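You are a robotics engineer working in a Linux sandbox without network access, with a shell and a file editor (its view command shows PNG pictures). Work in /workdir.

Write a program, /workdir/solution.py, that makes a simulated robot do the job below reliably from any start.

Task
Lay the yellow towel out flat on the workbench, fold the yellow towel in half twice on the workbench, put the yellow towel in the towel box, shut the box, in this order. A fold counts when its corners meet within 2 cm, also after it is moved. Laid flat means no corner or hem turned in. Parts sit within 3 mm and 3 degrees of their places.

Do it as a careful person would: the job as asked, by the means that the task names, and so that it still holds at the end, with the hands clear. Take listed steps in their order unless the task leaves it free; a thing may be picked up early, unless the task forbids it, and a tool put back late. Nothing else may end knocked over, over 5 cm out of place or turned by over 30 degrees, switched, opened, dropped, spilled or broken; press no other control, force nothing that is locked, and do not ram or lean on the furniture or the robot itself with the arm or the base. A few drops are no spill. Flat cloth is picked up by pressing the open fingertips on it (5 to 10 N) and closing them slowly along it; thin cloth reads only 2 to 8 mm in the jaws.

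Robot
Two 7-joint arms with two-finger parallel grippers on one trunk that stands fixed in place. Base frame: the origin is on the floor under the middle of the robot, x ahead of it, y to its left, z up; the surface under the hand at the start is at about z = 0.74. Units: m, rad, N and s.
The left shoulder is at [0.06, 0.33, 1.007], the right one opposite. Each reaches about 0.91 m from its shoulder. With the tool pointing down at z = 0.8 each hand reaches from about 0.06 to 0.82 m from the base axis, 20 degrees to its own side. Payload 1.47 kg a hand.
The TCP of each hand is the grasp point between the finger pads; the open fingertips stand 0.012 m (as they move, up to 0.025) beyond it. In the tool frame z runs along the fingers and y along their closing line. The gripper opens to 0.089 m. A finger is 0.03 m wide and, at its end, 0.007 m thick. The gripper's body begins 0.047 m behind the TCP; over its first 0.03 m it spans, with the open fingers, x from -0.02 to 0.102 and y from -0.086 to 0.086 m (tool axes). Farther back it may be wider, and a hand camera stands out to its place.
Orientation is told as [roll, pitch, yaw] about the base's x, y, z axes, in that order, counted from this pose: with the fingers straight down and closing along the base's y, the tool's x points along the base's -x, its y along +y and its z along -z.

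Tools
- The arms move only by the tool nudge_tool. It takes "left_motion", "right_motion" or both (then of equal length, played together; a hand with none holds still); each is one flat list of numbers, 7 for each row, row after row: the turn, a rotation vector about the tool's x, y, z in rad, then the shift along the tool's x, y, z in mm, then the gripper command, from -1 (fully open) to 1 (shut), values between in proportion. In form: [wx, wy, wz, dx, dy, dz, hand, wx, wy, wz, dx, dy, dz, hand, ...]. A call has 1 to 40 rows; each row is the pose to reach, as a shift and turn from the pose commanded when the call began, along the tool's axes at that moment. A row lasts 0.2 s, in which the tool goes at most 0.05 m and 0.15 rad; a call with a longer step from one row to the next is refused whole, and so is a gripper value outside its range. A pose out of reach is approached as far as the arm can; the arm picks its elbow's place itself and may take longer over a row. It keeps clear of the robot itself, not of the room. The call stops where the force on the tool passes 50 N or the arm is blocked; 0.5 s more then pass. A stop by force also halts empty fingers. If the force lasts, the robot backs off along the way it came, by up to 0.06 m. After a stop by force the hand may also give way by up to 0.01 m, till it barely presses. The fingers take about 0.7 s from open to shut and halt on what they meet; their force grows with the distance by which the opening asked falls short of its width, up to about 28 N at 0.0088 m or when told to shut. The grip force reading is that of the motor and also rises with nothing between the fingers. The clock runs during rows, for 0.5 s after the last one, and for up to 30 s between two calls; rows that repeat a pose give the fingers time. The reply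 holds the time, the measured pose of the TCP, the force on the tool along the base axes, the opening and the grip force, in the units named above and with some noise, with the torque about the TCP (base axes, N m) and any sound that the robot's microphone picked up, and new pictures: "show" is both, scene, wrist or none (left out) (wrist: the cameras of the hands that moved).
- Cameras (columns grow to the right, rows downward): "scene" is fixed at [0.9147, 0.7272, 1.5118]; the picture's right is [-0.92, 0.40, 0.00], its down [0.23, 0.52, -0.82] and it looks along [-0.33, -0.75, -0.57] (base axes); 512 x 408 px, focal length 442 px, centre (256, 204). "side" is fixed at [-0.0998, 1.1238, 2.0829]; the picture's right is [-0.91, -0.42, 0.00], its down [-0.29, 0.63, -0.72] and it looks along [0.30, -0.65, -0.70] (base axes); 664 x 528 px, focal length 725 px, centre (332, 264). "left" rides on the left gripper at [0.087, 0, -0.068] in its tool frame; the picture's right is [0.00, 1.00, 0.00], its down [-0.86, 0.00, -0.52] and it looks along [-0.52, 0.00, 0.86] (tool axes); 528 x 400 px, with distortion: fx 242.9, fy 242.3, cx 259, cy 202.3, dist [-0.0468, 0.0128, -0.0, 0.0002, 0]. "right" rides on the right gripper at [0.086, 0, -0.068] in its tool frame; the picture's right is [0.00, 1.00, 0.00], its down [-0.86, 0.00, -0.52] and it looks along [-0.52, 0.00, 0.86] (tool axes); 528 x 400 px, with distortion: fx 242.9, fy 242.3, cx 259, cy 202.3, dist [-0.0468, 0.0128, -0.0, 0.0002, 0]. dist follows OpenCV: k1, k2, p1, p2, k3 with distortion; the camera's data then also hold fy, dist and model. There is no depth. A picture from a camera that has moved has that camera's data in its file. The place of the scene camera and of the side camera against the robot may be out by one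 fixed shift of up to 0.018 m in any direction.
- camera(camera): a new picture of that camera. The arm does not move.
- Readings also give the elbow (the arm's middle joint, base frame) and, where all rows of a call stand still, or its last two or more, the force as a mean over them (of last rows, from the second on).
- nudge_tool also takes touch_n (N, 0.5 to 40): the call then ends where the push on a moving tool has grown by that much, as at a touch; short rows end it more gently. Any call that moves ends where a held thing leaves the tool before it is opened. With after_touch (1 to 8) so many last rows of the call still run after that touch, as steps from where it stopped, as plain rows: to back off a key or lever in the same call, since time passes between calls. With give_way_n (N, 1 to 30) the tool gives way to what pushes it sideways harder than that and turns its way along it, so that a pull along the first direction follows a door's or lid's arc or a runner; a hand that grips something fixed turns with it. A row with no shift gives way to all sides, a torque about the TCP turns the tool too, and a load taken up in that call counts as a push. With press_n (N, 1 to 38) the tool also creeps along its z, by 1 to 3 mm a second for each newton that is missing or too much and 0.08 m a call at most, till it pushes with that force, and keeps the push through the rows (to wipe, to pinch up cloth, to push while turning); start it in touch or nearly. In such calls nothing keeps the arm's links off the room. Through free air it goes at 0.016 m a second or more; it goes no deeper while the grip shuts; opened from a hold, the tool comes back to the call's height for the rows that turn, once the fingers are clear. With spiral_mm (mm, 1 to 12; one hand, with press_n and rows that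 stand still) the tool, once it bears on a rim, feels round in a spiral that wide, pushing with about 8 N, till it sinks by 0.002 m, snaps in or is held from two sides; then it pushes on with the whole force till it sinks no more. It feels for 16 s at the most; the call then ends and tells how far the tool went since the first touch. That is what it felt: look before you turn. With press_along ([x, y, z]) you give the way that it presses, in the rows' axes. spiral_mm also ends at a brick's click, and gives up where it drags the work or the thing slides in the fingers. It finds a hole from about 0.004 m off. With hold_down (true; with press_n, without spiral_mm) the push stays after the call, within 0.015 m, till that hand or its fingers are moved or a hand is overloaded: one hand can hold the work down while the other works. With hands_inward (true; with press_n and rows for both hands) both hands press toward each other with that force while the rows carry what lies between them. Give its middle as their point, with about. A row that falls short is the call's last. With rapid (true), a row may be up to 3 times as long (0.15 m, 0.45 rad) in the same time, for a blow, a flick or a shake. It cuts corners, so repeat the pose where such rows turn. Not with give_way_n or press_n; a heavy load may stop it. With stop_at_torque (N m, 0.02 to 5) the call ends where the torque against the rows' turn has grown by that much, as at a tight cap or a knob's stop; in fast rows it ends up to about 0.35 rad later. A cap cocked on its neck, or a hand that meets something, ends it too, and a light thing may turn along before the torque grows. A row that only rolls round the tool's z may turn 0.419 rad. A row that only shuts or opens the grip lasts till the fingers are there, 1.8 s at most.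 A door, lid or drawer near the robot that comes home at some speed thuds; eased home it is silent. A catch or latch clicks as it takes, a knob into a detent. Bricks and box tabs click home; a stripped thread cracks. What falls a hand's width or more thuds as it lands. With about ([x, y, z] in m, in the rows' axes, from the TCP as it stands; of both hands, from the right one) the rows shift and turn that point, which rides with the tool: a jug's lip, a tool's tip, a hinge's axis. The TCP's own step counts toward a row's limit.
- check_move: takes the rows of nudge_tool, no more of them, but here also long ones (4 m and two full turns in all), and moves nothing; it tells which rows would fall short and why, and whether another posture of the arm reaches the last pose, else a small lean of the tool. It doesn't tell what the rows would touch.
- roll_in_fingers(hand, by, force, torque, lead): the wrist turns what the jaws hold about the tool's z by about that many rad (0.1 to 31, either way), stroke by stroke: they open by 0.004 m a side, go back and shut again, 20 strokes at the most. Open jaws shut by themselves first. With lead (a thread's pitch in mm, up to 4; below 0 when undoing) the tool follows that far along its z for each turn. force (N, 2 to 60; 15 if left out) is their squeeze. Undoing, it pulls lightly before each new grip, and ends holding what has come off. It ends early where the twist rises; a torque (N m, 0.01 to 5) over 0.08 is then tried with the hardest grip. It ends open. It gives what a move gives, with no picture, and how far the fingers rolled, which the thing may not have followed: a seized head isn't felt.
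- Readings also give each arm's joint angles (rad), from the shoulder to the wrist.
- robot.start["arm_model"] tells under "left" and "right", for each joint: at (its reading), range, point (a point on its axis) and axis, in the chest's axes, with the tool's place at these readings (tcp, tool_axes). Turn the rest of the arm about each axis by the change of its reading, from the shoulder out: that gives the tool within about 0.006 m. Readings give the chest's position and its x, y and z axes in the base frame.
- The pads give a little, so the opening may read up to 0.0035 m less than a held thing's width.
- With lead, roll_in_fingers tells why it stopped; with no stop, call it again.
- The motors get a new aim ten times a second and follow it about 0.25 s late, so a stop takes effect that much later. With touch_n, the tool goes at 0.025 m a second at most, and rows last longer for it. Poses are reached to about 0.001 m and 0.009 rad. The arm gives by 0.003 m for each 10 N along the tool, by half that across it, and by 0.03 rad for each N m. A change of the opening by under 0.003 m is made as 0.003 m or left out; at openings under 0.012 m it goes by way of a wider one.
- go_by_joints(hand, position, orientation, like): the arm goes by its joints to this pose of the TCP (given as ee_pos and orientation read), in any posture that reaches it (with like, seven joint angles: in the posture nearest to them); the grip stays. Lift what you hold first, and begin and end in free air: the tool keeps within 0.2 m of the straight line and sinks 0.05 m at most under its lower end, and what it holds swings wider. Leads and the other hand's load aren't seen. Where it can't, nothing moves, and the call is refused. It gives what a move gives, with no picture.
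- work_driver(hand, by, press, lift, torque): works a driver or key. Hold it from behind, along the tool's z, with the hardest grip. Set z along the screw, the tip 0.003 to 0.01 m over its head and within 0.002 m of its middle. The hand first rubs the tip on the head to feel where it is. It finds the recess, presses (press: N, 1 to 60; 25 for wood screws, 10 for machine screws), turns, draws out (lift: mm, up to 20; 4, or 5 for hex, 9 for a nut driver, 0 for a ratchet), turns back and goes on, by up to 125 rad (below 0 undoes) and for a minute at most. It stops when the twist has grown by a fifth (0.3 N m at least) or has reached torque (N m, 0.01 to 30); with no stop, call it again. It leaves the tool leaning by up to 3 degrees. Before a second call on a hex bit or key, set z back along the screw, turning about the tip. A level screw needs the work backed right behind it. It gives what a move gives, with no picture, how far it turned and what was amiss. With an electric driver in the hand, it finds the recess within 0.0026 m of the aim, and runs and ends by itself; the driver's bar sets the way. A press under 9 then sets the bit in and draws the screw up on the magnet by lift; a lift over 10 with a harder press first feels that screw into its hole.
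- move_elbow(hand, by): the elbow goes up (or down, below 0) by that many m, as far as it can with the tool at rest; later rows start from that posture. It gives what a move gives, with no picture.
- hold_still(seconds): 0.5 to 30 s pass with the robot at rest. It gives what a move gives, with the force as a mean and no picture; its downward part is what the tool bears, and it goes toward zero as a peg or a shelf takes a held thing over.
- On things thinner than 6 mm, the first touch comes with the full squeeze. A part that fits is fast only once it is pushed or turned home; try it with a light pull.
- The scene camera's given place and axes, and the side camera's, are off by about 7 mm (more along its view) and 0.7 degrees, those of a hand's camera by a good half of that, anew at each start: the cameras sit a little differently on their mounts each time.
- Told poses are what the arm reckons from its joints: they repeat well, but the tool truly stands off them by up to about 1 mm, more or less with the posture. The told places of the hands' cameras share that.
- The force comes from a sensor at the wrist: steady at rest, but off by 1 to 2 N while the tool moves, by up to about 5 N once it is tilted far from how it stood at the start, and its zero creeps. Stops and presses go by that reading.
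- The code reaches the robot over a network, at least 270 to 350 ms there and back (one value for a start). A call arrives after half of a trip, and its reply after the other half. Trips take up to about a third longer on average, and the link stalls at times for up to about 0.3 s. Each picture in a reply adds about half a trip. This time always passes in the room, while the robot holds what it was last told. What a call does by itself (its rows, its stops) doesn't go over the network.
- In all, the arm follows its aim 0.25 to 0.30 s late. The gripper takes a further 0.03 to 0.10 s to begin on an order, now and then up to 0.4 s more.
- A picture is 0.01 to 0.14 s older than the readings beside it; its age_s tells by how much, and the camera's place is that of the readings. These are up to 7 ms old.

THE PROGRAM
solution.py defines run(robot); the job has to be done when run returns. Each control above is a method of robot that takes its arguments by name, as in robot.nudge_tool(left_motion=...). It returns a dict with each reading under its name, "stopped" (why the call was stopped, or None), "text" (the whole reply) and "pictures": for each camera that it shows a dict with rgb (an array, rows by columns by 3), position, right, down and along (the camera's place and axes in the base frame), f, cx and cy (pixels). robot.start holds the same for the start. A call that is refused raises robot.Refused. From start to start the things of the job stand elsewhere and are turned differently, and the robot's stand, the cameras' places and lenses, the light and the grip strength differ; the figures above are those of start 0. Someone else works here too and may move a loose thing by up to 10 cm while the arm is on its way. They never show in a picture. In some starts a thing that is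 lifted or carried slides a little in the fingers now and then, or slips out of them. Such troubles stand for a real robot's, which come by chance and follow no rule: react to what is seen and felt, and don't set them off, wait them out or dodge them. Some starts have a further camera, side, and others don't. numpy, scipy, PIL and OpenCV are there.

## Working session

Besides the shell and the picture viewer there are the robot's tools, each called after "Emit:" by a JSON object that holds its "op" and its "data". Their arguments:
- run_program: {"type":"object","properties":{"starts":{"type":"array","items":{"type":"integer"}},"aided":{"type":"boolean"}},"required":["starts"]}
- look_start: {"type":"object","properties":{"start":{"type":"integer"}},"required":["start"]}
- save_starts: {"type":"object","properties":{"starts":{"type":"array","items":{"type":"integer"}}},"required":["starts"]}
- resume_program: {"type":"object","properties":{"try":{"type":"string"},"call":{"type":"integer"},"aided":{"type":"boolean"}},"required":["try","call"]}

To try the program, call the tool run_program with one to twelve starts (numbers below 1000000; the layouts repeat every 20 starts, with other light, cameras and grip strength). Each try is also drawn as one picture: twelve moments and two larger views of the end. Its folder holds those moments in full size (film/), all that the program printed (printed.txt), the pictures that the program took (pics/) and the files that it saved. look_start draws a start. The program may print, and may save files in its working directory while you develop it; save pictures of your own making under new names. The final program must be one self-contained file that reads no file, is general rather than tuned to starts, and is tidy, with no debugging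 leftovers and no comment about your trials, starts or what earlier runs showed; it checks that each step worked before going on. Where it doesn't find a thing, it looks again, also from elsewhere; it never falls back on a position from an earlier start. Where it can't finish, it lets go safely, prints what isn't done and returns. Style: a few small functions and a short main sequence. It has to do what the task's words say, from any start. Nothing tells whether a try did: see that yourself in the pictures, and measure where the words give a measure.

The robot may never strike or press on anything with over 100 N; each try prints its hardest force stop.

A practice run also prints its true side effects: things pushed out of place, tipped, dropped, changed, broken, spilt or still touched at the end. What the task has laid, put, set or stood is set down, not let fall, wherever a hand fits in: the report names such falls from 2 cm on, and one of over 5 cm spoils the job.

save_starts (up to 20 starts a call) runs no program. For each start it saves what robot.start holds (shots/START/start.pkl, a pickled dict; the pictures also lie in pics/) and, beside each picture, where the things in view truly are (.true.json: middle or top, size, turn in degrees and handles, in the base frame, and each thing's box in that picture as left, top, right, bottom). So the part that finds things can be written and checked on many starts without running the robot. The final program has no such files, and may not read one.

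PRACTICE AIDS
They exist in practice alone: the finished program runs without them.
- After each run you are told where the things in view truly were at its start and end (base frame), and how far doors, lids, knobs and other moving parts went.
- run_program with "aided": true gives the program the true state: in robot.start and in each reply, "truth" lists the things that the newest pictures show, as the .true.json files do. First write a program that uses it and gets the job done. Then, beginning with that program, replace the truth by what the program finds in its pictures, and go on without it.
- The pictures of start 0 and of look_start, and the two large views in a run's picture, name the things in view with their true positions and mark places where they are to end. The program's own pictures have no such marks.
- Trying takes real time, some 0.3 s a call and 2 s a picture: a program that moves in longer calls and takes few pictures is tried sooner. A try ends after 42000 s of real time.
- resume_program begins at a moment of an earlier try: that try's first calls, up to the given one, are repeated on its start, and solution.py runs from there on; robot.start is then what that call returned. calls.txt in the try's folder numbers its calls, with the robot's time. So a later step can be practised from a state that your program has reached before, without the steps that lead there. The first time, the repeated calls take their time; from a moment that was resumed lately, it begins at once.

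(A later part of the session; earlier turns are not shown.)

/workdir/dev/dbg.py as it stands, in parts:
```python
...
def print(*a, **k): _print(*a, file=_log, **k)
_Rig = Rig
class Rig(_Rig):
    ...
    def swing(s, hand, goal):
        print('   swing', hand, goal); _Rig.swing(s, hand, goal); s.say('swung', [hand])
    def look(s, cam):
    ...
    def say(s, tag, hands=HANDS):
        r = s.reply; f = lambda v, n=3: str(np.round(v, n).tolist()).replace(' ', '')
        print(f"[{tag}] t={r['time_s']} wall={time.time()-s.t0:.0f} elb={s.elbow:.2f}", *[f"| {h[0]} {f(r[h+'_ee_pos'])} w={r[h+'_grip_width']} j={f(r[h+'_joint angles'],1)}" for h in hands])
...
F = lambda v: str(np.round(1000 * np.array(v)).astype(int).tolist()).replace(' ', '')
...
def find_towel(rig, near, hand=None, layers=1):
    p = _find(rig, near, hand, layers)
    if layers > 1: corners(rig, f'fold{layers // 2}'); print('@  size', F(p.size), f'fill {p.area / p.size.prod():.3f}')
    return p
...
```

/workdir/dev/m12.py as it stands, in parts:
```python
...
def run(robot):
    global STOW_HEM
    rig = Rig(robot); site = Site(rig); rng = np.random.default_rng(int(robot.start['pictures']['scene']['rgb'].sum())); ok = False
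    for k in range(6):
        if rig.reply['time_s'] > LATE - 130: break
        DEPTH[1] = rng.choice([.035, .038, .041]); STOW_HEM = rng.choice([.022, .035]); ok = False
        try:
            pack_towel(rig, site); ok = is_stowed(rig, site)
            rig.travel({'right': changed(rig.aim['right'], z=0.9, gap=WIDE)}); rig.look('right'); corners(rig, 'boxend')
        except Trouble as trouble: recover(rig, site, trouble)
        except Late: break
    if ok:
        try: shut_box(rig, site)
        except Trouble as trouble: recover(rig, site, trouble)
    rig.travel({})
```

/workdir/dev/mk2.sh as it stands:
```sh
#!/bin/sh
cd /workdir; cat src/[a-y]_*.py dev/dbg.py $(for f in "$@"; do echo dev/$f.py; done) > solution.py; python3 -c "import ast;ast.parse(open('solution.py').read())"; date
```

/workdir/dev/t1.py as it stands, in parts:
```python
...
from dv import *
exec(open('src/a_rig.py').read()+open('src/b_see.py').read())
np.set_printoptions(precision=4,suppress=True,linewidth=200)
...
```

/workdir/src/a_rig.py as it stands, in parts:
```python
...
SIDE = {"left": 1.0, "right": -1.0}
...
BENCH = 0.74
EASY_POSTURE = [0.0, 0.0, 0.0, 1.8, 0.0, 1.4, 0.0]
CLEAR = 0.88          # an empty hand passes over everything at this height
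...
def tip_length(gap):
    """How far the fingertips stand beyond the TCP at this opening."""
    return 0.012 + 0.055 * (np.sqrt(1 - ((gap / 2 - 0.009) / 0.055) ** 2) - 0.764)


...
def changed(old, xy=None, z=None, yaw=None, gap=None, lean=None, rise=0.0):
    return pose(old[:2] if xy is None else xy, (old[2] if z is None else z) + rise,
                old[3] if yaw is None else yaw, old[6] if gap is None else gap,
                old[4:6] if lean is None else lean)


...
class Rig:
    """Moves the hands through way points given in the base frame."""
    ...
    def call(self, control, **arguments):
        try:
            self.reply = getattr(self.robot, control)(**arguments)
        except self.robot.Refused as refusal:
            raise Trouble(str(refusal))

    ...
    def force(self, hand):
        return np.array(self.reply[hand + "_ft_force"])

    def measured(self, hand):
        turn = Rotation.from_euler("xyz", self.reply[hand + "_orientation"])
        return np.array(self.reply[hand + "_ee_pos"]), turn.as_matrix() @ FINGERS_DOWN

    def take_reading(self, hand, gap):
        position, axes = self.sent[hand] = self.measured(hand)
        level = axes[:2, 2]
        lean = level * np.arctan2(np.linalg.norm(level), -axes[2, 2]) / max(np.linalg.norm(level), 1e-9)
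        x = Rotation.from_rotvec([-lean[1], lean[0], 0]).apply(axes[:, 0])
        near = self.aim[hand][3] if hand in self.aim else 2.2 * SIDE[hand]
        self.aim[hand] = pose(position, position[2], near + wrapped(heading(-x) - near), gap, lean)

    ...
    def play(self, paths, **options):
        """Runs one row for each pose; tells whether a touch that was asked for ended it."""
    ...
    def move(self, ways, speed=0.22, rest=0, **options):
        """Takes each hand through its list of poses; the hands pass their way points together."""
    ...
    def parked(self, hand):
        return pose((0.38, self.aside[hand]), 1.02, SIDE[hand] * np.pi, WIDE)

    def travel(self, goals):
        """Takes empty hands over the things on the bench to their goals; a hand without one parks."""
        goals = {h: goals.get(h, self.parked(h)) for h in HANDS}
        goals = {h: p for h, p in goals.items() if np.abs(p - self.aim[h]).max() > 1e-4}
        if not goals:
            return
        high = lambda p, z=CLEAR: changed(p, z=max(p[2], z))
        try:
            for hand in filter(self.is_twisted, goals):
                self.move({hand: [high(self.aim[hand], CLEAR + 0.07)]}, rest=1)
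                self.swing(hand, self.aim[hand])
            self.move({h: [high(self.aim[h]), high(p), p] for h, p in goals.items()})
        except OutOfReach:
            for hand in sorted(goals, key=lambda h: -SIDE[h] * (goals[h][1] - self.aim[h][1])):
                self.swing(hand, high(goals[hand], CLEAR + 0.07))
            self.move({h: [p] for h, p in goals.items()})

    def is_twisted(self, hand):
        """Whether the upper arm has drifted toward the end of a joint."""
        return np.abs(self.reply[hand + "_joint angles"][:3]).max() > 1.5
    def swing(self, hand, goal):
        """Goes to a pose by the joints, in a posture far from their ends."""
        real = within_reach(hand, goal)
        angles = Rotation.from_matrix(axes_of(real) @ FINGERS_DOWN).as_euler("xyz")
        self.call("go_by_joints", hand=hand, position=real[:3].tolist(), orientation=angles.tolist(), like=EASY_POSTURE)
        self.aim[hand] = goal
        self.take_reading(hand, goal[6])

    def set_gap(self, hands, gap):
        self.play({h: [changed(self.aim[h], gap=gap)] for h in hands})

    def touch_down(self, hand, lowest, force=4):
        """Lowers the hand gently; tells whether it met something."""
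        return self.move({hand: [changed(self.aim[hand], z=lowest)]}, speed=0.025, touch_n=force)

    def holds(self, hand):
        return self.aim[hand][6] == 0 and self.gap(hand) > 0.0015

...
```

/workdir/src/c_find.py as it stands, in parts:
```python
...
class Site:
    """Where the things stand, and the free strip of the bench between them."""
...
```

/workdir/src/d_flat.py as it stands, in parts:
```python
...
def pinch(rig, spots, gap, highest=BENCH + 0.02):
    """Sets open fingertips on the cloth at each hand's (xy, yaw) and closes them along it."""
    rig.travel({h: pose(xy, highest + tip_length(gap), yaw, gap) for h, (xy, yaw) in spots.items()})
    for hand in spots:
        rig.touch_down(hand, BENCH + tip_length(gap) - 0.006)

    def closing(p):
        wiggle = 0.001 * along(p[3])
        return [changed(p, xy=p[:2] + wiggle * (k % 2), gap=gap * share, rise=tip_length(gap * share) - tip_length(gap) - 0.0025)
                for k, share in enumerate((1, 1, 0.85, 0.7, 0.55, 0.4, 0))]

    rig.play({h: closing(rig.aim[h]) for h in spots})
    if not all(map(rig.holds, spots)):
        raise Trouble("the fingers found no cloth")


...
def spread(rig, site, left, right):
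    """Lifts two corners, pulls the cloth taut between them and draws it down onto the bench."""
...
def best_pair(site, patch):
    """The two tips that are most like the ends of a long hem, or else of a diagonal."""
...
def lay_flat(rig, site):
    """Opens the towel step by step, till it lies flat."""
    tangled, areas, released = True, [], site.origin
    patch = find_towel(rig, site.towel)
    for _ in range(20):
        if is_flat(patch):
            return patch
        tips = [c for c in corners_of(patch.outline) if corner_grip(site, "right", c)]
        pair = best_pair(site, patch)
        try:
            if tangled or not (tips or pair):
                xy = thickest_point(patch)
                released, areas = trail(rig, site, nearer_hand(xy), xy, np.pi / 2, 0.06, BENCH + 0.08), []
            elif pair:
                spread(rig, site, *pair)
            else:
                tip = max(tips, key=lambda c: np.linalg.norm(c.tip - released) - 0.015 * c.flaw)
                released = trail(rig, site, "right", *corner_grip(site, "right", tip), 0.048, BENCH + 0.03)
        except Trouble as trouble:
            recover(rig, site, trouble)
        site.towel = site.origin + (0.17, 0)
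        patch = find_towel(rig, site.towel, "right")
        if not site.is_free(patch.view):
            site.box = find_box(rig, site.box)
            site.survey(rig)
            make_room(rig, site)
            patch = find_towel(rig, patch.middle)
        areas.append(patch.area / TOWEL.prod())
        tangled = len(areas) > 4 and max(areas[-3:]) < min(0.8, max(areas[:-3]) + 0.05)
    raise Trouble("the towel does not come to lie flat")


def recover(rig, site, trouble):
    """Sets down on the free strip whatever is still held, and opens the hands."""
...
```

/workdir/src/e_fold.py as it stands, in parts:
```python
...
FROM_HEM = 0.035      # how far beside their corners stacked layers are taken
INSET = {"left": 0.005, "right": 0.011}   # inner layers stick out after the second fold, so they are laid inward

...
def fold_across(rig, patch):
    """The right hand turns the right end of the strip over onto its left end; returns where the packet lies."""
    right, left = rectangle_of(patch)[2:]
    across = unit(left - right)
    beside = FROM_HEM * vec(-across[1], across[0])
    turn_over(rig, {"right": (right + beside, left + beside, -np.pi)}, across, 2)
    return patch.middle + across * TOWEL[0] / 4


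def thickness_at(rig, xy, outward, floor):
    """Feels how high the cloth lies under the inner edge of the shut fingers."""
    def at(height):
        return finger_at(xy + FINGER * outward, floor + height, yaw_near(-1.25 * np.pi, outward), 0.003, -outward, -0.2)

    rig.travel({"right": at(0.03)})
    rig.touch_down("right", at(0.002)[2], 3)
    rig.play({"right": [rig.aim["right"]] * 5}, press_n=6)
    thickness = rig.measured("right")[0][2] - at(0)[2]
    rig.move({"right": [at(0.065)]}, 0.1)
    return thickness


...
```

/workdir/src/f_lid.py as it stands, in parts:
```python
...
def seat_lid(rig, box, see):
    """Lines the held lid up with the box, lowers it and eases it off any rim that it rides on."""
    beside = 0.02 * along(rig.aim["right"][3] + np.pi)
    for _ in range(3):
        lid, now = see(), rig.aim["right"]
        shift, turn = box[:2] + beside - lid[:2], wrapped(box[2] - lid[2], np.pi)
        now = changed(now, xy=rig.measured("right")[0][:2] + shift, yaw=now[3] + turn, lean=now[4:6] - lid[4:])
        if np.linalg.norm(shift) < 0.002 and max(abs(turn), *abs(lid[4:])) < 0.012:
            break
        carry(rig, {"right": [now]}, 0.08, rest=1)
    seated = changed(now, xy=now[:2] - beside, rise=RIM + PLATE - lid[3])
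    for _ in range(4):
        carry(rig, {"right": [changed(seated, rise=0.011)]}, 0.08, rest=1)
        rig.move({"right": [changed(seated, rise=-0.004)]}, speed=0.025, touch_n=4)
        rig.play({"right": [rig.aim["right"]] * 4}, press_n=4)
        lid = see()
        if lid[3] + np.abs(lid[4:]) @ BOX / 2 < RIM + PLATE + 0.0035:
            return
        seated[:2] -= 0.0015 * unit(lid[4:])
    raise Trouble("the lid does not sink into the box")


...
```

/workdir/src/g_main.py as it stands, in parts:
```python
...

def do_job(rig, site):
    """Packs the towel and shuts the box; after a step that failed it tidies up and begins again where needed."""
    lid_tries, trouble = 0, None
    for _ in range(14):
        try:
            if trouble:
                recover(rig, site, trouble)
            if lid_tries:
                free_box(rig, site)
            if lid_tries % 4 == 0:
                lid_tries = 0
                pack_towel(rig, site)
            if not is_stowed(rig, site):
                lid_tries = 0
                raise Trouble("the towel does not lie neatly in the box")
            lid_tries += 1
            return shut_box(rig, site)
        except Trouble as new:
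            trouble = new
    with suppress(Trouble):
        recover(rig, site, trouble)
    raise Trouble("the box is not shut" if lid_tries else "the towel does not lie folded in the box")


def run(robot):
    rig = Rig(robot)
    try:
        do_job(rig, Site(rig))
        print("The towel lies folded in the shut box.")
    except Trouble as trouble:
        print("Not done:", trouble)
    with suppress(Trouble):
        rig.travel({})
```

```bash
cd /workdir && cp -r src src_bak_ctx10 && python3 - <<'E'
import re
def sub(f,a,b):
    s=open(f).read(); assert s.count(a)==1,(f,a,s.count(a)); open(f,'w').write(s.replace(a,b))
f='src/a_rig.py'
sub(f,'''        high = lambda p, z=CLEAR: changed(p, z=max(p[2], z))
        try:
            for hand in filter(self.is_twisted, goals):
                self.move({hand: [high(self.aim[hand], CLEAR + 0.07)]}, rest=1)
                self.swing(hand, self.aim[hand])
            self.move({h: [high(self.aim[h]), high(p), p] for h, p in goals.items()})
        except OutOfReach:
            for hand in sorted(goals, key=lambda h: -SIDE[h] * (goals[h][1] - self.aim[h][1])):
                self.swing(hand, high(goals[hand], CLEAR + 0.07))
            self.move({h: [p] for h, p in goals.items()})
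''','''        high = lambda p, z=CLEAR: changed(p, z=max(p[2], z))
        ways = lambda: {h: [high(self.aim[h]), high(p), p] for h, p in goals.items()}
        try:
            for hand in filter(self.is_twisted, goals):
                self.move({hand: [high(self.aim[hand], CLEAR + 0.07)]}, rest=1)
                self.swing(hand, self.aim[hand])
            self.move(ways())
        except OutOfReach:
            for hand in sorted(goals, key=lambda h: -SIDE[h] * (goals[h][1] - self.aim[h][1])):
                if not self.swing(hand, high(goals[hand], CLEAR + 0.07)):
                    self.swing(hand, self.parked(hand))
            self.move(ways())
''')
sub(f,'''        """Goes to a pose by the joints, in a posture far from their ends."""''','''        """Goes to a pose by the joints, in a posture far from their ends; tells whether there was a way."""''')
sub(f,'''        self.call("go_by_joints", hand=hand, position=real[:3].tolist(), orientation=angles.tolist(), like=EASY_POSTURE)
        self.aim[hand] = goal
        self.take_reading(hand, goal[6])
''','''        try:
            self.call("go_by_joints", hand=hand, position=real[:3].tolist(), orientation=angles.tolist(), like=EASY_POSTURE)
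        except Trouble:
            return False
        self.aim[hand] = goal
        self.take_reading(hand, goal[6])
        return True
''')
sub(f,'''    def holds(self, hand):''','''    def press(self, hands, force):
        self.play({h: [self.aim[h]] * 5 for h in hands}, press_n=force)

    def holds(self, hand):''')
f='src/d_flat.py'
sub(f,'''        rig.touch_down(hand, BENCH + tip_length(gap) - 0.006)
''','''        rig.touch_down(hand, BENCH + tip_length(gap) - 0.006)
    rig.press(spots, 7)
''')
sub(f,'''    tangled, areas, released = True, [], site.origin''','''    tangled, areas, released, misses = True, [], site.origin, 0''')
sub(f,'''        except Trouble as trouble:
            recover(rig, site, trouble)
        site.towel''','''            misses = 0
        except Trouble as trouble:
            misses += 1
            recover(rig, site, trouble)
        site.towel''')
sub(f,'''        tangled = len(areas) > 4 and''','''        tangled = misses > 1 or len(areas) > 4 and''')
f='src/e_fold.py'
sub(f,'''{"left": 0.005, "right": 0.011}''','''{"left": 0.001, "right": 0.012}''')
sub(f,'''(right + beside, left + beside, -np.pi)''','''(right + beside, left + beside + 0.006 * across, -np.pi)''')
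sub(f,'''    rig.play({"right": [rig.aim["right"]] * 5}, press_n=6)''','''    rig.press(["right"], 6)''')
sub('src/f_lid.py','''        rig.play({"right": [rig.aim["right"]] * 4}, press_n=4)''','''        rig.press(["right"], 4)''')
f='src/g_main.py'
sub(f,'def do_job(rig, site):','def do_job(rig):')
sub(f,'''    lid_tries, trouble = 0, None''','''    site, lid_tries, trouble = None, 0, None''')
sub(f,'''        try:
            if trouble:''','''        try:
            site = site or Site(rig)
            if trouble:''')
sub(f,'''    with suppress(Trouble):
        recover(rig, site, trouble)
''','''    if site:
        with suppress(Trouble):
            recover(rig, site, trouble)
''')
sub(f,'do_job(rig, Site(rig))','do_job(rig)')
sub('dev/m12.py',"DEPTH[1] = rng.choice([.035, .038, .041]); ","")
sub('dev/dbg.py',"print('   swing', hand, goal); _Rig.swing(s, hand, goal); s.say('swung', [hand])","print('   swing', hand, goal); r = _Rig.swing(s, hand, goal); s.say(f'swung {r}', [hand]); return r\n    def press(s, hands, force):\n        z = [s.measured(h)[0][2] for h in hands]; _Rig.press(s, hands, force); print('    press', F([s.measured(h)[0][2] - a for h, a in zip(hands, z)]), [round(s.force(h)[2], 1) for h in hands])")
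E
cat > dev/m14.py <<'E'
def run(robot):
    rig = Rig(robot); site = Site(rig)
    p = find_towel(rig, site.origin + (0.17, 0), 'right')
    spread(rig, site, *best_pair(site, p))
    site.towel = site.origin + (0.17, 0)
    globals()['Site'] = lambda rig: site
    _r = recover
    def stop(rig, site, trouble): print('@stop', trouble); raise SystemExit
    globals()['recover'] = stop
    try: do_job(rig)
    except SystemExit: pass
E
dev/mk2.sh m14
```

```text
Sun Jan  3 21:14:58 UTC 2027
```

Emit:
{"op": "resume_program", "data": {"try": "040_start17", "call": 83, "aided": true}}

```text
refused: try: one of 061_start56, 061_start41, 061_start40, 061_start43, 061_start57, 061_start45, 061_start51, 061_start52, 061_start55, 061_start53, 061_start58, 061_start49
```

```bash
cd /workdir && grep -n "towel\] t\|^==\|@flat" runs/061_start41/log.txt | cut -c1-100; awk '{printf "%s:%s:%s ", $1,$2,substr($4,1,3)}' runs/061_start41/calls.txt
```

```text
10:[towel] t=50.3 wall=88 elb=-0.45
13:== trail left heap [0.68 0.24] c0@65
17:[towel] t=76.9 wall=256 elb=-0.45
20:== trail right tip [ 0.52 -0.04] c1@20
24:[towel] t=101.7 wall=377 elb=-0.45
27:== spread (0.64,-0.12)f1.1 c2@1 (0.31,-0.32)f4.0 c1@15 len 0.388
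33:[towel] t=136.6 wall=558 elb=-0.45
36:@flat shear [-13,-1] z [9,0,0,1] yaw -0.6 open 1.0 top 6
38:[towel] t=152.6 wall=581 elb=-0.45
41:@flat shear [-11,-1] z [7,0,0,1] yaw -0.7 open 1.0 top 4
42:== fold_lengthwise
48:[towel] t=179.9 wall=694 elb=-0.45
54:== fold_across
60:[towel] t=204.3 wall=811 elb=-0.45
71:[towel] t=237.0 wall=911 elb=-0.58
76:== stow
1:1.0:nud 2:5.7:go_ 3:11.7:nud 4:12.1:cam 5:14.1:nud 6:14.5:cam 7:15.8:nud 8:16.2:cam 9:19.9:nud 10:20.4:cam 11:24.2:nud 12:24.5:cam 13:28.3:nud 14:28.7:cam 15:30.1:nud 16:34.2:go_ 17:37.2:nud 18:37.6:cam 19:39.4:nud 20:39.9:cam 21:43.3:nud 22:43.7:cam 23:46.5:nud 24:46.9:cam 25:48.4:nud 26:48.7:cam 27:50.3:nud 28:50.8:cam 29:55.3:nud 30:59.2:nud 31:61.7:nud 32:66.0:nud 33:69.8:nud 34:71.0:nud 35:76.9:nud 36:77.2:cam 37:81.7:nud 38:84.3:nud 39:86.6:nud 40:90.6:nud 41:95.6:nud 42:97.3:nud 43:101.7:nud 44:102.2:cam 45:108.5:nud 46:110.5:nud 47:112.5:nud 48:115.2:nud 49:121.4:nud 50:123.0:nud 51:126.0:nud 52:129.6:nud 53:131.2:nud 54:136.6:nud 55:137.0:cam 56:143.6:nud 57:147.6:nud 58:152.6:nud 59:153.0:cam 60:157.9:nud 61:160.0:nud 62:162.7:nud 63:166.0:nud 64:167.3:nud 65:169.8:nud 66:171.4:nud 67:175.1:nud 68:179.9:nud 69:180.3:cam 70:183.4:nud 71:185.5:nud 72:188.8:nud 73:192.5:nud 74:193.9:nud 75:196.1:nud 76:197.8:nud 77:201.7:nud 78:204.3:nud 79:204.7:cam 80:206.7:nud 81:207.1:cam 82:210.0:nud 83:212.1:nud 84:213.9:nud 85:216.3:nud 86:220.8:nud 87:222.9:nud 88:224.8:nud 89:226.3:nud 90:232.9:nud 91:233.3:cam 92:237.0:nud 93:237.4:cam 94:238.8:nud 95:242.5:go_ 96:245.1:nud 97:247.2:nud 98:249.8:nud 99:252.7:nud 100:256.8:nud 101:261.2:nud 
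```

Emit:
{"op": "resume_program", "data": {"try": "061_start41", "call": 44, "aided": true}}

```text
start 41: the program ran to its end; ended at 374 s after 114 calls; force stops 0; side effects: none; picture: runs/062_start41/film.png
truly, at the start (base frame, m): yellow towel middle [0.69, 0.242, 0.762], its own corners [[0.717, 0.187, 0.76], [0.795, 0.307, 0.796], [0.594, 0.331, 0.776], [0.592, 0.151, 0.747]], 33% lying open; workbench top [0.597, -0.195, 0.74], turned -90.0 degrees; towel box top [0.417, -0.535, 0.745], turned -90.0 degrees; towel box lid middle [0.366, 0.204, 0.757], turned 8.0 degrees; drip tray middle [0.69, 0.238, 0.754], turned -90.0 degrees; towel box middle [0.417, -0.535, 0.767], turned -90.0 degrees
truly, at the end (base frame, m): yellow towel middle [0.416, -0.534, 0.758], its own corners [[0.511, -0.602, 0.772], [0.517, -0.595, 0.755], [0.505, -0.602, 0.754], [0.508, -0.604, 0.748]], 26% lying open; workbench top [0.597, -0.195, 0.74], turned -90.0 degrees; towel box top [0.417, -0.535, 0.745], turned -90.0 degrees; towel box lid middle [0.417, -0.537, 0.805], turned 90.0 degrees; towel box middle [0.417, -0.535, 0.767], turned -90.0 degrees
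```

```bash
cd /workdir; grep "^==\|^@\|press\|!!\|pinched" runs/062_start41/log.txt | cut -c1-200; dev/mk2.sh m12
```

```text
== spread (0.64,-0.12)f1.1 c2@1 (0.31,-0.33)f4.0 c1@16 len 0.391
    press [-1,-2] [np.float64(6.7), np.float64(6.0)]
[pinched] t=150.8 wall=51 elb=-0.38 | l [0.616,-0.12,0.767] w=0.0047 j=[0.5,1.2,0.3,0.9,-0.3,1.1,-1.0] | r [0.323,-0.31,0.769] w=0.004 j=[0.3,-0.2,-0.3,3.0,-0.2,0.4,0.9]
@cycle [38,1,12,25]
@flat shear [-15,0] z [10,1,0,1] yaw 0.3 open 1.0 top 7
@flat shear [-14,-1] z [8,0,0,1] yaw 0.1 open 1.0 top 5
== fold_lengthwise
@  jaws [8,5]
@  jaws end [7,5]
@fold1  A2 [-1,-6,8] B2-B1 [-2,15,14] zA1 1 top 14 t=214
@  size [406,147] fill 0.917
== fold_across
@  jaws [11]
@  jaws end [8]
@fold2  A2 [-2,-5,6] B2 [-6,5,8] B1 [0,-6,26] MAX 13 zA1 0 top 36 t=239
@  size [202,147] fill 0.916
    press [-2] [np.float64(5.3)]
@  probe bench 13.6 reach [15,10,20,9]
    press [-1] [np.float64(5.3)]
@  probe bench 12.9 reach [13,11,7,13]
@fold2  A2 [-2,-5,6] B2 [-7,5,7] B1 [0,-5,25] MAX 12 zA1 0 top 35 t=276
@  size [203,147] fill 0.916
== stow
@  jaws [18]
@  jaws end [13]
@box    A2 [-3,-3,6] B2 [-10,8,7] B1 [-4,1,24] MAX 13 zA1 5 top 40 t=311
    press [-1] [np.float64(5.0)]
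@  probe box 13.8 reach [11,8,19,12]
    press [-1] [np.float64(5.4)]
@  probe box 13.5 reach [16,13,6,12]
== stowed True
== shut_box
    press [-3] [np.float64(2.3)]
@shut {'centre': [0.417, -0.537, 0.805], 'yaw': 90.0, 'tilt': 0} [0.417, -0.535, 0.767] t 372.9
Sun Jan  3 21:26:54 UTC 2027
```

Emit:
{"op": "run_program", "data": {"starts": [60,62,64,66,67,68,69,70,73,74,76,79], "aided": true}}

```text
start 60: the program ran to its end; ended at 710 s after 267 calls; force stops 0; side effects: none; picture: runs/063_start60/film.png
truly, at the start (base frame, m): yellow towel middle [0.739, 0.195, 0.762], its own corners [[0.768, 0.141, 0.76], [0.842, 0.264, 0.796], [0.641, 0.281, 0.776], [0.644, 0.102, 0.747]], 32% lying open; workbench top [0.647, -0.245, 0.74], turned -90.0 degrees; towel box top [0.467, -0.585, 0.745], turned -90.0 degrees; towel box lid middle [0.425, 0.177, 0.757], turned -1.0 degrees
truly, at the end (base frame, m): yellow towel middle [0.441, -0.205, 0.744], its own corners [[0.576, -0.412, 0.743], [0.301, -0.399, 0.747], [0.311, -0.01, 0.752], [0.528, -0.063, 0.742]], 99% lying open; workbench top [0.647, -0.245, 0.74], turned -90.0 degrees; towel box top [0.467, -0.585, 0.745], turned -90.0 degrees; towel box lid middle [0.425, 0.177, 0.757], turned -1.0 degrees; towel box middle [0.467, -0.585, 0.767], turned -90.0 degrees

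start 62: the program ran to its end; ended at 795 s after 291 calls; force stops 0; side effects: none; picture: runs/063_start62/film.png
truly, at the start (base frame, m): yellow towel middle [0.661, 0.245, 0.762], its own corners [[0.702, 0.2, 0.76], [0.741, 0.339, 0.796], [0.543, 0.301, 0.776], [0.594, 0.129, 0.747]], 32% lying open; workbench top [0.597, -0.195, 0.74], turned -90.0 degrees; towel box top [0.417, -0.535, 0.745], turned -90.0 degrees; towel box lid middle [0.359, 0.148, 0.757], turned -172.0 degrees; drip tray middle [0.662, 0.242, 0.754], turned -73.0 degrees
truly, at the end (base frame, m): yellow towel middle [0.385, -0.208, 0.748], its own corners [[0.314, 0.024, 0.743], [0.501, -0.158, 0.743], [0.412, -0.293, 0.75], [0.551, -0.249, 0.748]], 56% lying open; workbench top [0.597, -0.195, 0.74], turned -90.0 degrees; towel box top [0.417, -0.535, 0.745], turned -90.0 degrees; towel box lid middle [0.36, 0.206, 0.757], turned -180.0 degrees; towel box middle [0.417, -0.535, 0.767], turned -90.0 degrees

start 64: the program ran to its end; ended at 773 s after 302 calls; force stops 0; side effects: none; picture: runs/063_start64/film.png
truly, at the start (base frame, m): yellow towel middle [0.7, 0.128, 0.762], its own corners [[0.749, 0.092, 0.76], [0.762, 0.235, 0.796], [0.574, 0.162, 0.776], [0.656, 0.002, 0.747]], 32% lying open; workbench top [0.647, -0.245, 0.74], turned -90.0 degrees; towel box top [0.467, -0.585, 0.745], turned -90.0 degrees; towel box lid middle [0.42, 0.114, 0.757], turned 9.0 degrees; drip tray middle [0.702, 0.125, 0.754], turned -63.0 degrees
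truly, at the end (base frame, m): yellow towel middle [0.475, -0.57, 0.758], its own corners [[0.557, -0.663, 0.759], [0.564, -0.64, 0.756], [0.551, -0.647, 0.754], [0.554, -0.654, 0.748]], 28% lying open; workbench top [0.647, -0.245, 0.74], turned -90.0 degrees; towel box top [0.467, -0.585, 0.745], turned -90.0 degrees; towel box lid middle [0.468, -0.586, 0.805], turned 90.0 degrees; towel box middle [0.467, -0.585, 0.767], turned -90.0 degrees

start 66: the program ran to its end; ended at 718 s after 278 calls; force stops 0; side effects: none; picture: runs/063_start66/film.png
truly, at the start (base frame, m): yellow towel middle [0.733, 0.271, 0.762], its own corners [[0.734, 0.21, 0.76], [0.856, 0.287, 0.796], [0.683, 0.392, 0.776], [0.606, 0.23, 0.747]], 32% lying open; workbench top [0.647, -0.145, 0.74], turned -90.0 degrees; towel box top [0.467, -0.485, 0.745], turned -90.0 degrees; towel box lid middle [0.395, 0.24, 0.757], turned -172.0 degrees
truly, at the end (base frame, m): yellow towel middle [0.47, -0.481, 0.757], its own corners [[0.554, -0.559, 0.768], [0.568, -0.547, 0.751], [0.553, -0.553, 0.754], [0.556, -0.555, 0.748]], 27% lying open; workbench top [0.647, -0.145, 0.74], turned -90.0 degrees; towel box top [0.467, -0.485, 0.745], turned -90.0 degrees; towel box lid middle [0.468, -0.485, 0.805], turned -90.0 degrees; towel box middle [0.467, -0.485, 0.767], turned -90.0 degrees

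start 67: the program ran to its end; ended at 714 s after 281 calls; force stops 0; side effects: none; picture: runs/063_start67/film.png
truly, at the start (base frame, m): yellow towel middle [0.705, 0.293, 0.762], its own corners [[0.748, 0.25, 0.76], [0.782, 0.39, 0.796], [0.585, 0.345, 0.776], [0.642, 0.175, 0.747]], 32% lying open; workbench top [0.647, -0.145, 0.74], turned -90.0 degrees; towel box top [0.467, -0.485, 0.745], turned -90.0 degrees; towel box lid middle [0.405, 0.227, 0.757], turned -8.0 degrees
truly, at the end (base frame, m): yellow towel middle [0.467, -0.485, 0.757], its own corners [[0.568, -0.551, 0.759], [0.561, -0.55, 0.767], [0.562, -0.554, 0.748], [0.56, -0.55, 0.754]], 27% lying open; workbench top [0.647, -0.145, 0.74], turned -90.0 degrees; towel box top [0.467, -0.485, 0.745], turned -90.0 degrees; towel box lid middle [0.392, -0.1, 0.757], turned -1.0 degrees; towel box middle [0.467, -0.485, 0.767], turned -90.0 degrees

start 68: the program ran to its end; ended at 833 s after 325 calls; force stops 0; side effects: none; picture: runs/063_start68/film.png
truly, at the start (base frame, m): yellow towel middle [0.658, 0.233, 0.762], its own corners [[0.687, 0.18, 0.76], [0.759, 0.304, 0.796], [0.557, 0.317, 0.776], [0.564, 0.138, 0.747]], 32% lying open; workbench top [0.597, -0.195, 0.74], turned -90.0 degrees; towel box top [0.417, -0.535, 0.745], turned -90.0 degrees; towel box lid middle [0.379, 0.177, 0.757], turned -2.0 degrees; drip tray middle [0.658, 0.23, 0.754], turned -87.0 degrees; towel box middle [0.417, -0.535, 0.767], turned -90.0 degrees
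truly, at the end (base frame, m): yellow towel middle [0.417, -0.531, 0.757], its own corners [[0.521, -0.599, 0.757], [0.501, -0.604, 0.768], [0.508, -0.602, 0.748], [0.504, -0.605, 0.752]], 27% lying open; workbench top [0.597, -0.195, 0.74], turned -90.0 degrees; towel box lid middle [0.417, -0.537, 0.805], turned 90.0 degrees; towel box middle [0.417, -0.535, 0.767], turned -90.0 degrees

start 69: the program ran to its end; ended at 756 s after 290 calls; force stops 0; side effects: none; picture: runs/063_start69/film.png
truly, at the start (base frame, m): yellow towel middle [0.571, 0.186, 0.762], its own corners [[0.602, 0.134, 0.76], [0.67, 0.261, 0.796], [0.468, 0.267, 0.776], [0.481, 0.088, 0.747]], 33% lying open; workbench top [0.597, -0.195, 0.74], turned -90.0 degrees; towel box top [0.417, -0.535, 0.745], turned -90.0 degrees; towel box lid middle [0.344, 0.198, 0.757], turned 0.0 degrees; drip tray middle [0.571, 0.183, 0.754], turned -86.0 degrees; towel box middle [0.417, -0.535, 0.767], turned -90.0 degrees
truly, at the end (base frame, m): yellow towel middle [0.416, -0.529, 0.757], its own corners [[0.505, -0.603, 0.767], [0.507, -0.601, 0.761], [0.51, -0.591, 0.754], [0.509, -0.604, 0.748]], 27% lying open; workbench top [0.597, -0.195, 0.74], turned -90.0 degrees; towel box top [0.417, -0.535, 0.745], turned -90.0 degrees; towel box lid middle [0.418, -0.536, 0.805], turned 90.0 degrees; towel box middle [0.417, -0.535, 0.767], turned -90.0 degrees

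start 70: the program ran to its end; ended at 735 s after 294 calls; force stops 0; side effects: none; picture: runs/063_start70/film.png
truly, at the start (base frame, m): yellow towel middle [0.705, 0.164, 0.762], its own corners [[0.698, 0.103, 0.76], [0.829, 0.163, 0.796], [0.672, 0.29, 0.776], [0.574, 0.14, 0.747]], 33% lying open; workbench top [0.697, -0.195, 0.74], turned -90.0 degrees; towel box top [0.517, -0.535, 0.745], turned -90.0 degrees; towel box lid middle [0.436, 0.186, 0.757], turned -2.0 degrees; drip tray middle [0.703, 0.161, 0.754], turned -123.0 degrees
truly, at the end (base frame, m): yellow towel middle [0.518, -0.527, 0.758], its own corners [[0.607, -0.6, 0.769], [0.612, -0.599, 0.756], [0.612, -0.601, 0.75], [0.602, -0.59, 0.748]], 27% lying open; workbench top [0.697, -0.195, 0.74], turned -90.0 degrees; towel box top [0.517, -0.535, 0.745], turned -90.0 degrees; towel box lid middle [0.518, -0.536, 0.805], turned 90.0 degrees; towel box middle [0.517, -0.535, 0.767], turned -90.0 degrees

start 73: the program ran to its end; ended at 732 s after 287 calls; force stops 0; side effects: none; picture: runs/063_start73/film.png
truly, at the start (base frame, m): yellow towel middle [0.692, 0.226, 0.762], its own corners [[0.713, 0.169, 0.76], [0.803, 0.28, 0.796], [0.606, 0.324, 0.776], [0.585, 0.146, 0.747]], 33% lying open; workbench top [0.597, -0.195, 0.74], turned -90.0 degrees; towel box top [0.417, -0.535, 0.745], turned -90.0 degrees; towel box lid middle [0.346, 0.171, 0.757], turned 175.0 degrees
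truly, at the end (base frame, m): yellow towel middle [0.414, -0.531, 0.757], its own corners [[0.517, -0.596, 0.759], [0.511, -0.59, 0.767], [0.5, -0.603, 0.748], [0.51, -0.598, 0.749]], 27% lying open; workbench top [0.597, -0.195, 0.74], turned -90.0 degrees; towel box top [0.417, -0.535, 0.745], turned -90.0 degrees; towel box lid middle [0.418, -0.536, 0.805], turned -90.0 degrees; towel box middle [0.417, -0.535, 0.767], turned -90.0 degrees

start 74: the program ran to its end; ended at 824 s after 302 calls; force stops 0; side effects: none; picture: runs/063_start74/film.png
truly, at the start (base frame, m): yellow towel middle [0.602, 0.137, 0.762], its own corners [[0.633, 0.084, 0.76], [0.702, 0.21, 0.796], [0.5, 0.218, 0.776], [0.511, 0.039, 0.747]], 32% lying open; workbench top [0.647, -0.245, 0.74], turned -90.0 degrees; towel box top [0.467, -0.585, 0.745], turned -90.0 degrees; towel box lid middle [0.377, 0.119, 0.757], turned -2.0 degrees; drip tray middle [0.603, 0.133, 0.754], turned -86.0 degrees; towel box middle [0.467, -0.585, 0.767], turned -90.0 degrees
truly, at the end (base frame, m): yellow towel middle [0.466, -0.585, 0.757], its own corners [[0.557, -0.659, 0.766], [0.571, -0.648, 0.762], [0.558, -0.647, 0.754], [0.558, -0.652, 0.748]], 27% lying open; workbench top [0.647, -0.245, 0.74], turned -90.0 degrees; towel box top [0.467, -0.585, 0.745], turned -90.0 degrees; towel box lid middle [0.45, -0.189, 0.757], turned 69.0 degrees; towel box middle [0.467, -0.585, 0.767], turned -90.0 degrees

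start 76: the program ran to its end; ended at 938 s after 356 calls; force stops 0; side effects: none; picture: runs/063_start76/film.png
truly, at the start (base frame, m): yellow towel middle [0.716, 0.22, 0.762], its own corners [[0.749, 0.169, 0.76], [0.811, 0.298, 0.796], [0.609, 0.296, 0.776], [0.63, 0.117, 0.747]], 32% lying open; workbench top [0.597, -0.195, 0.74], turned -90.0 degrees; towel box top [0.417, -0.535, 0.745], turned -90.0 degrees; towel box lid middle [0.37, 0.198, 0.757], turned 2.0 degrees; drip tray middle [0.716, 0.217, 0.754], turned -83.0 degrees; towel box middle [0.417, -0.535, 0.767], turned -90.0 degrees
truly, at the end (base frame, m): yellow towel middle [0.413, -0.536, 0.757], its own corners [[0.511, -0.604, 0.748], [0.51, -0.607, 0.753], [0.509, -0.602, 0.76], [0.503, -0.589, 0.769]], 25% lying open; workbench top [0.597, -0.195, 0.74], turned -90.0 degrees; towel box lid middle [0.416, -0.536, 0.805], turned 90.0 degrees; towel box middle [0.417, -0.535, 0.767], turned -90.0 degrees

start 79: the program ran to its end; ended at 744 s after 287 calls; force stops 0; side effects: none; picture: runs/063_start79/film.png
truly, at the start (base frame, m): yellow towel middle [0.633, 0.241, 0.762], its own corners [[0.671, 0.193, 0.76], [0.721, 0.328, 0.796], [0.52, 0.307, 0.776], [0.557, 0.132, 0.747]], 32% lying open; workbench top [0.597, -0.195, 0.74], turned -90.0 degrees; towel box top [0.417, -0.535, 0.745], turned -90.0 degrees; towel box lid middle [0.374, 0.197, 0.757], turned -1.0 degrees; towel box middle [0.417, -0.535, 0.767], turned -90.0 degrees; drip tray middle [0.634, 0.238, 0.754], turned -78.0 degrees
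truly, at the end (base frame, m): yellow towel middle [0.403, -0.506, 0.766], its own corners [[0.518, -0.57, 0.748], [0.402, -0.367, 0.743], [0.506, -0.587, 0.759], [0.518, -0.576, 0.759]], 28% lying open; workbench top [0.597, -0.195, 0.74], turned -90.0 degrees; towel box top [0.417, -0.535, 0.745], turned -90.0 degrees; towel box lid middle [0.377, 0.206, 0.757], turned 2.0 degrees; towel box middle [0.417, -0.535, 0.767], turned -90.0 degrees
```

```bash
cd /workdir; python3 dev/cyc.py 063 | cut -c1-300
```

```text
60 38,1,12,22 HTSSSSSSSSSSSSSSSSSS?the towel does not come to lie flat
62 38,1,12,35 n4 sh-6,-1 j6,6>6,5 F1 2,2|13,9 !W 
62 38,1,12,35 n5 sh-8,-3 j3,6>3,5 F1 1,0|12,11 !W 
62 38,1,12,22 HTSSSnSsHTSSS
64 38,1,12,22 n5 sh-11,-2 j6,8>5,8 F1 -1,6|7,9 j8>7 F2 0,5|1,13|-9,13 16 p13.6(6) p13.6(8) ~15 j16>12 BOX -8,7|-4,8|-10,8 13 p12.9(9) p13.9(3) END 14 
64 38,1,12,35 n5 sh-7,6 j4,12>4,13 F1 -2,-10|-6,19 j8>7 F2 -2,-9|-11,-1|2,-6 14 p14.1(11) p13.9(1) ~13 j16>13 BOX -7,-3|-13,10|4,3 18 p13.8(4) p10.2(-1) END 24 SHUT {centre:0.468,-0.586,0.805,yaw:90.0,tilt:0}0.467,-0.585,0.767t772.1 
66 38,1,12,22 n6 sh4,13 j5,5>3,3 F1 3,0|1,8 !W 
66 38,1,12,35 n6 sh4,18 j6,7>6,7 F1 -5,-3|-2,9 j11>9 F2 -3,-2|-12,17|-2,2 21 p11.5(0) p12.9(5) ~21 j17>13 BOX -2,-2|-8,12|2,-3 18 p12.6(3) p13.2(7) END 18 BOX -2,-3|-8,12|4,-2 18 SHUT {centre:0.468,-0.485,0.805,yaw:-90.0,tilt:0}0.467,-0.485,0.767t717.5 
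67 38,1,12,22 n4 sh-9,-2 j5,7>5,7 F1 -2,0|9,6 j10>8 F2 0,1|-2,15|-8,-2 18 p13.2(3) p14.3(7) ~17 j16>12 BOX -4,-4|-10,12|-12,-6 18 p10.1(0) p13.3(6) END 18 
67 38,1,12,22 n5 sh-10,-4 j6,5>6,5 F1 -4,0|0,12 j8>7 F2 -1,0|0,6|-2,-1 7 p14.6(9) p14.4(14) ~8 j16>12 BOX -3,-3|-3,5|-6,-3 9 p13.5(10) p13.2(9) END 8 BOX -4,-2|-3,6|-4,-1 8 !?the fingers missed the knob 
68 38,1,12,22 ?the fingers missed the knob
68 38,1,12,22 n8 sh-3,6 j5,4>5,3 F1 -2,-3|0,11 j12>10 F2 -2,-2|-9,7|4,-5 18 p11.5(7) p12.5(-3) ~18 j14>10 BOX -4,26|-9,37|7,22 38 p10.0(-18) p10.8(0) END 38 
68 38,1,12,35 n4 sh-3,5 j5,5>5,5 F1 4,-2|2,12 j8>8 F2 4,0|3,14|4,-5 19 p10.4(-1) p12.2(12) ~18 j17>13 BOX 2,-3|-4,13|-1,-7 20 p9.1(-1) p12.6(11) END 21 SHUT {centre:0.417,-0.537,0.805,yaw:90.0,tilt:0}0.417,-0.535,0.767t831.8 
69 38,1,12,22 n5 sh-7,-1 j7,6>7,6 F1 -4,3|-2,13 j14>13 F2 -4,4|-3,-1|-16,-9 18 p10.4(3) p11.7(0) ~16 j15>13 BOX -4,8|-6,7|-12,0 12 p11.5(10) p11.4(2) END 9 
69 38,1,12,22 n4 sh1,14 j5,6>4,5 F1 -4,-6|10,19 j10>8 F2 -5,-3|2,-5|-3,-11 11 p11.9(8) p11.1(8) ~10 j14>12 BOX -14,1|-4,-3|-4,-4 14 p12.2(13) p10.8(4) END 13 SHUT {centre:0.418,-0.536,0.805,yaw:90.0,tilt:0}0.417,-0.535,0.767t754.9 
70 38,1,12,22 n3 sh-12,2 j6,5>6,3 F1 -5,-2|3,18 j9>8 F2 -4,0|-5,3|-10,-1 10 p14.2(16) p13.8(5) ~10 j15>13 BOX -6,6|-10,8|-11,5 13 p13.7(10) p13.4(4) END 14 
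70 38,1,12,35 n6 sh3,11 j8,6>8,6 F1 9,1|3,11 j9>8 F2 10,2|5,1|5,-11 14 p14.0(6) p12.5(2) ~12 j14>12 BOX 11,10|10,9|9,3 15 p13.7(7) p12.5(1) END 15 SHUT {centre:0.518,-0.536,0.805,yaw:90.0,tilt:0}0.517,-0.535,0.767t733.9 
73 38,1,12,35 n4 sh-4,-3 j5,6>5,6 F1 0,-1|1,13 j8>8 F2 0,-1|2,-1|0,-7 7 p13.3(7) p13.1(15) ~6 j15>13 BOX -3,4|-6,4|-7,-1 7 p12.8(12) p12.8(10) END 7 
73 38,1,12,35 n5 sh-13,-5 j5,5>5,5 F1 -2,5|10,8 j8>8 F2 -1,5|0,13|-6,4 13 p12.7(5) p12.7(9) ~14 j15>13 BOX -5,10|-8,16|-15,9 18 p12.1(1) p12.7(1) END 18 SHUT {centre:0.418,-0.536,0.805,yaw:-90.0,tilt:0}0.417,-0.535,0.767t731.4 
74 38,1,12,22 n5 sh-10,2 j5,4>5,4 F1 1,3|19,14 !W 
74 38,1,12,22 n10s sh10,17 j4,6>4,7 F1 -4,-12|-1,11 j11>9 F2 -6,-4|-7,11|1,0 15 p13.0(5) p13.4(9) ~16 j17>12 BOX -5,-1|-5,13|5,-3 19 p12.9(3) p13.1(5) END 18 !s 
76 38,1,12,22 n5 sh-13,-2 !f 
76 38,1,12,22 n5 sh7,8 j6,6>6,7 F1 0,-5|1,6 j9>8 F2 1,-5|-5,16|0,1 22 p10.7(-1) p12.7(11) ~23 j15>8 BOX 180,93|-6,12 ? END ? 
76 38,1,12,35 n6 sh-11,1 j3,8>3,7 F1 3,-4|15,14 j14>13 F2 3,-4|-1,1|-18,-12 22 p12.8(9) p12.5(-4) ~21 j15>12 BOX 3,-1|-2,-2|-16,-8 20 p13.5(12) p13.0(-3) END 19 SHUT {centre:0.416,-0.536,0.805,yaw:90.0,tilt:0}0.417,-0.535,0.767t937.3 
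79 38,1,12,22 n6 sh-8,-1 j6,10>6,10 F1 -2,4|5,16 j8>7 F2 -3,6|0,8|-6,2 8 p13.1(9) p12.9(13) ~8 j16>12 BOX -6,8|-5,10|-10,6 12 p12.4(8) p13.3(8) END 11 
79 38,1,12,22 n6 sh-5,7 j7,6>6,5 F1 -6,4|-1,12 j10>9 F2 -6,3|-10,20|-3,2 22 p9.3(-2) p12.1(10) ~26 j14>10 BOX 203,116|-11,12 ? END ? 
```

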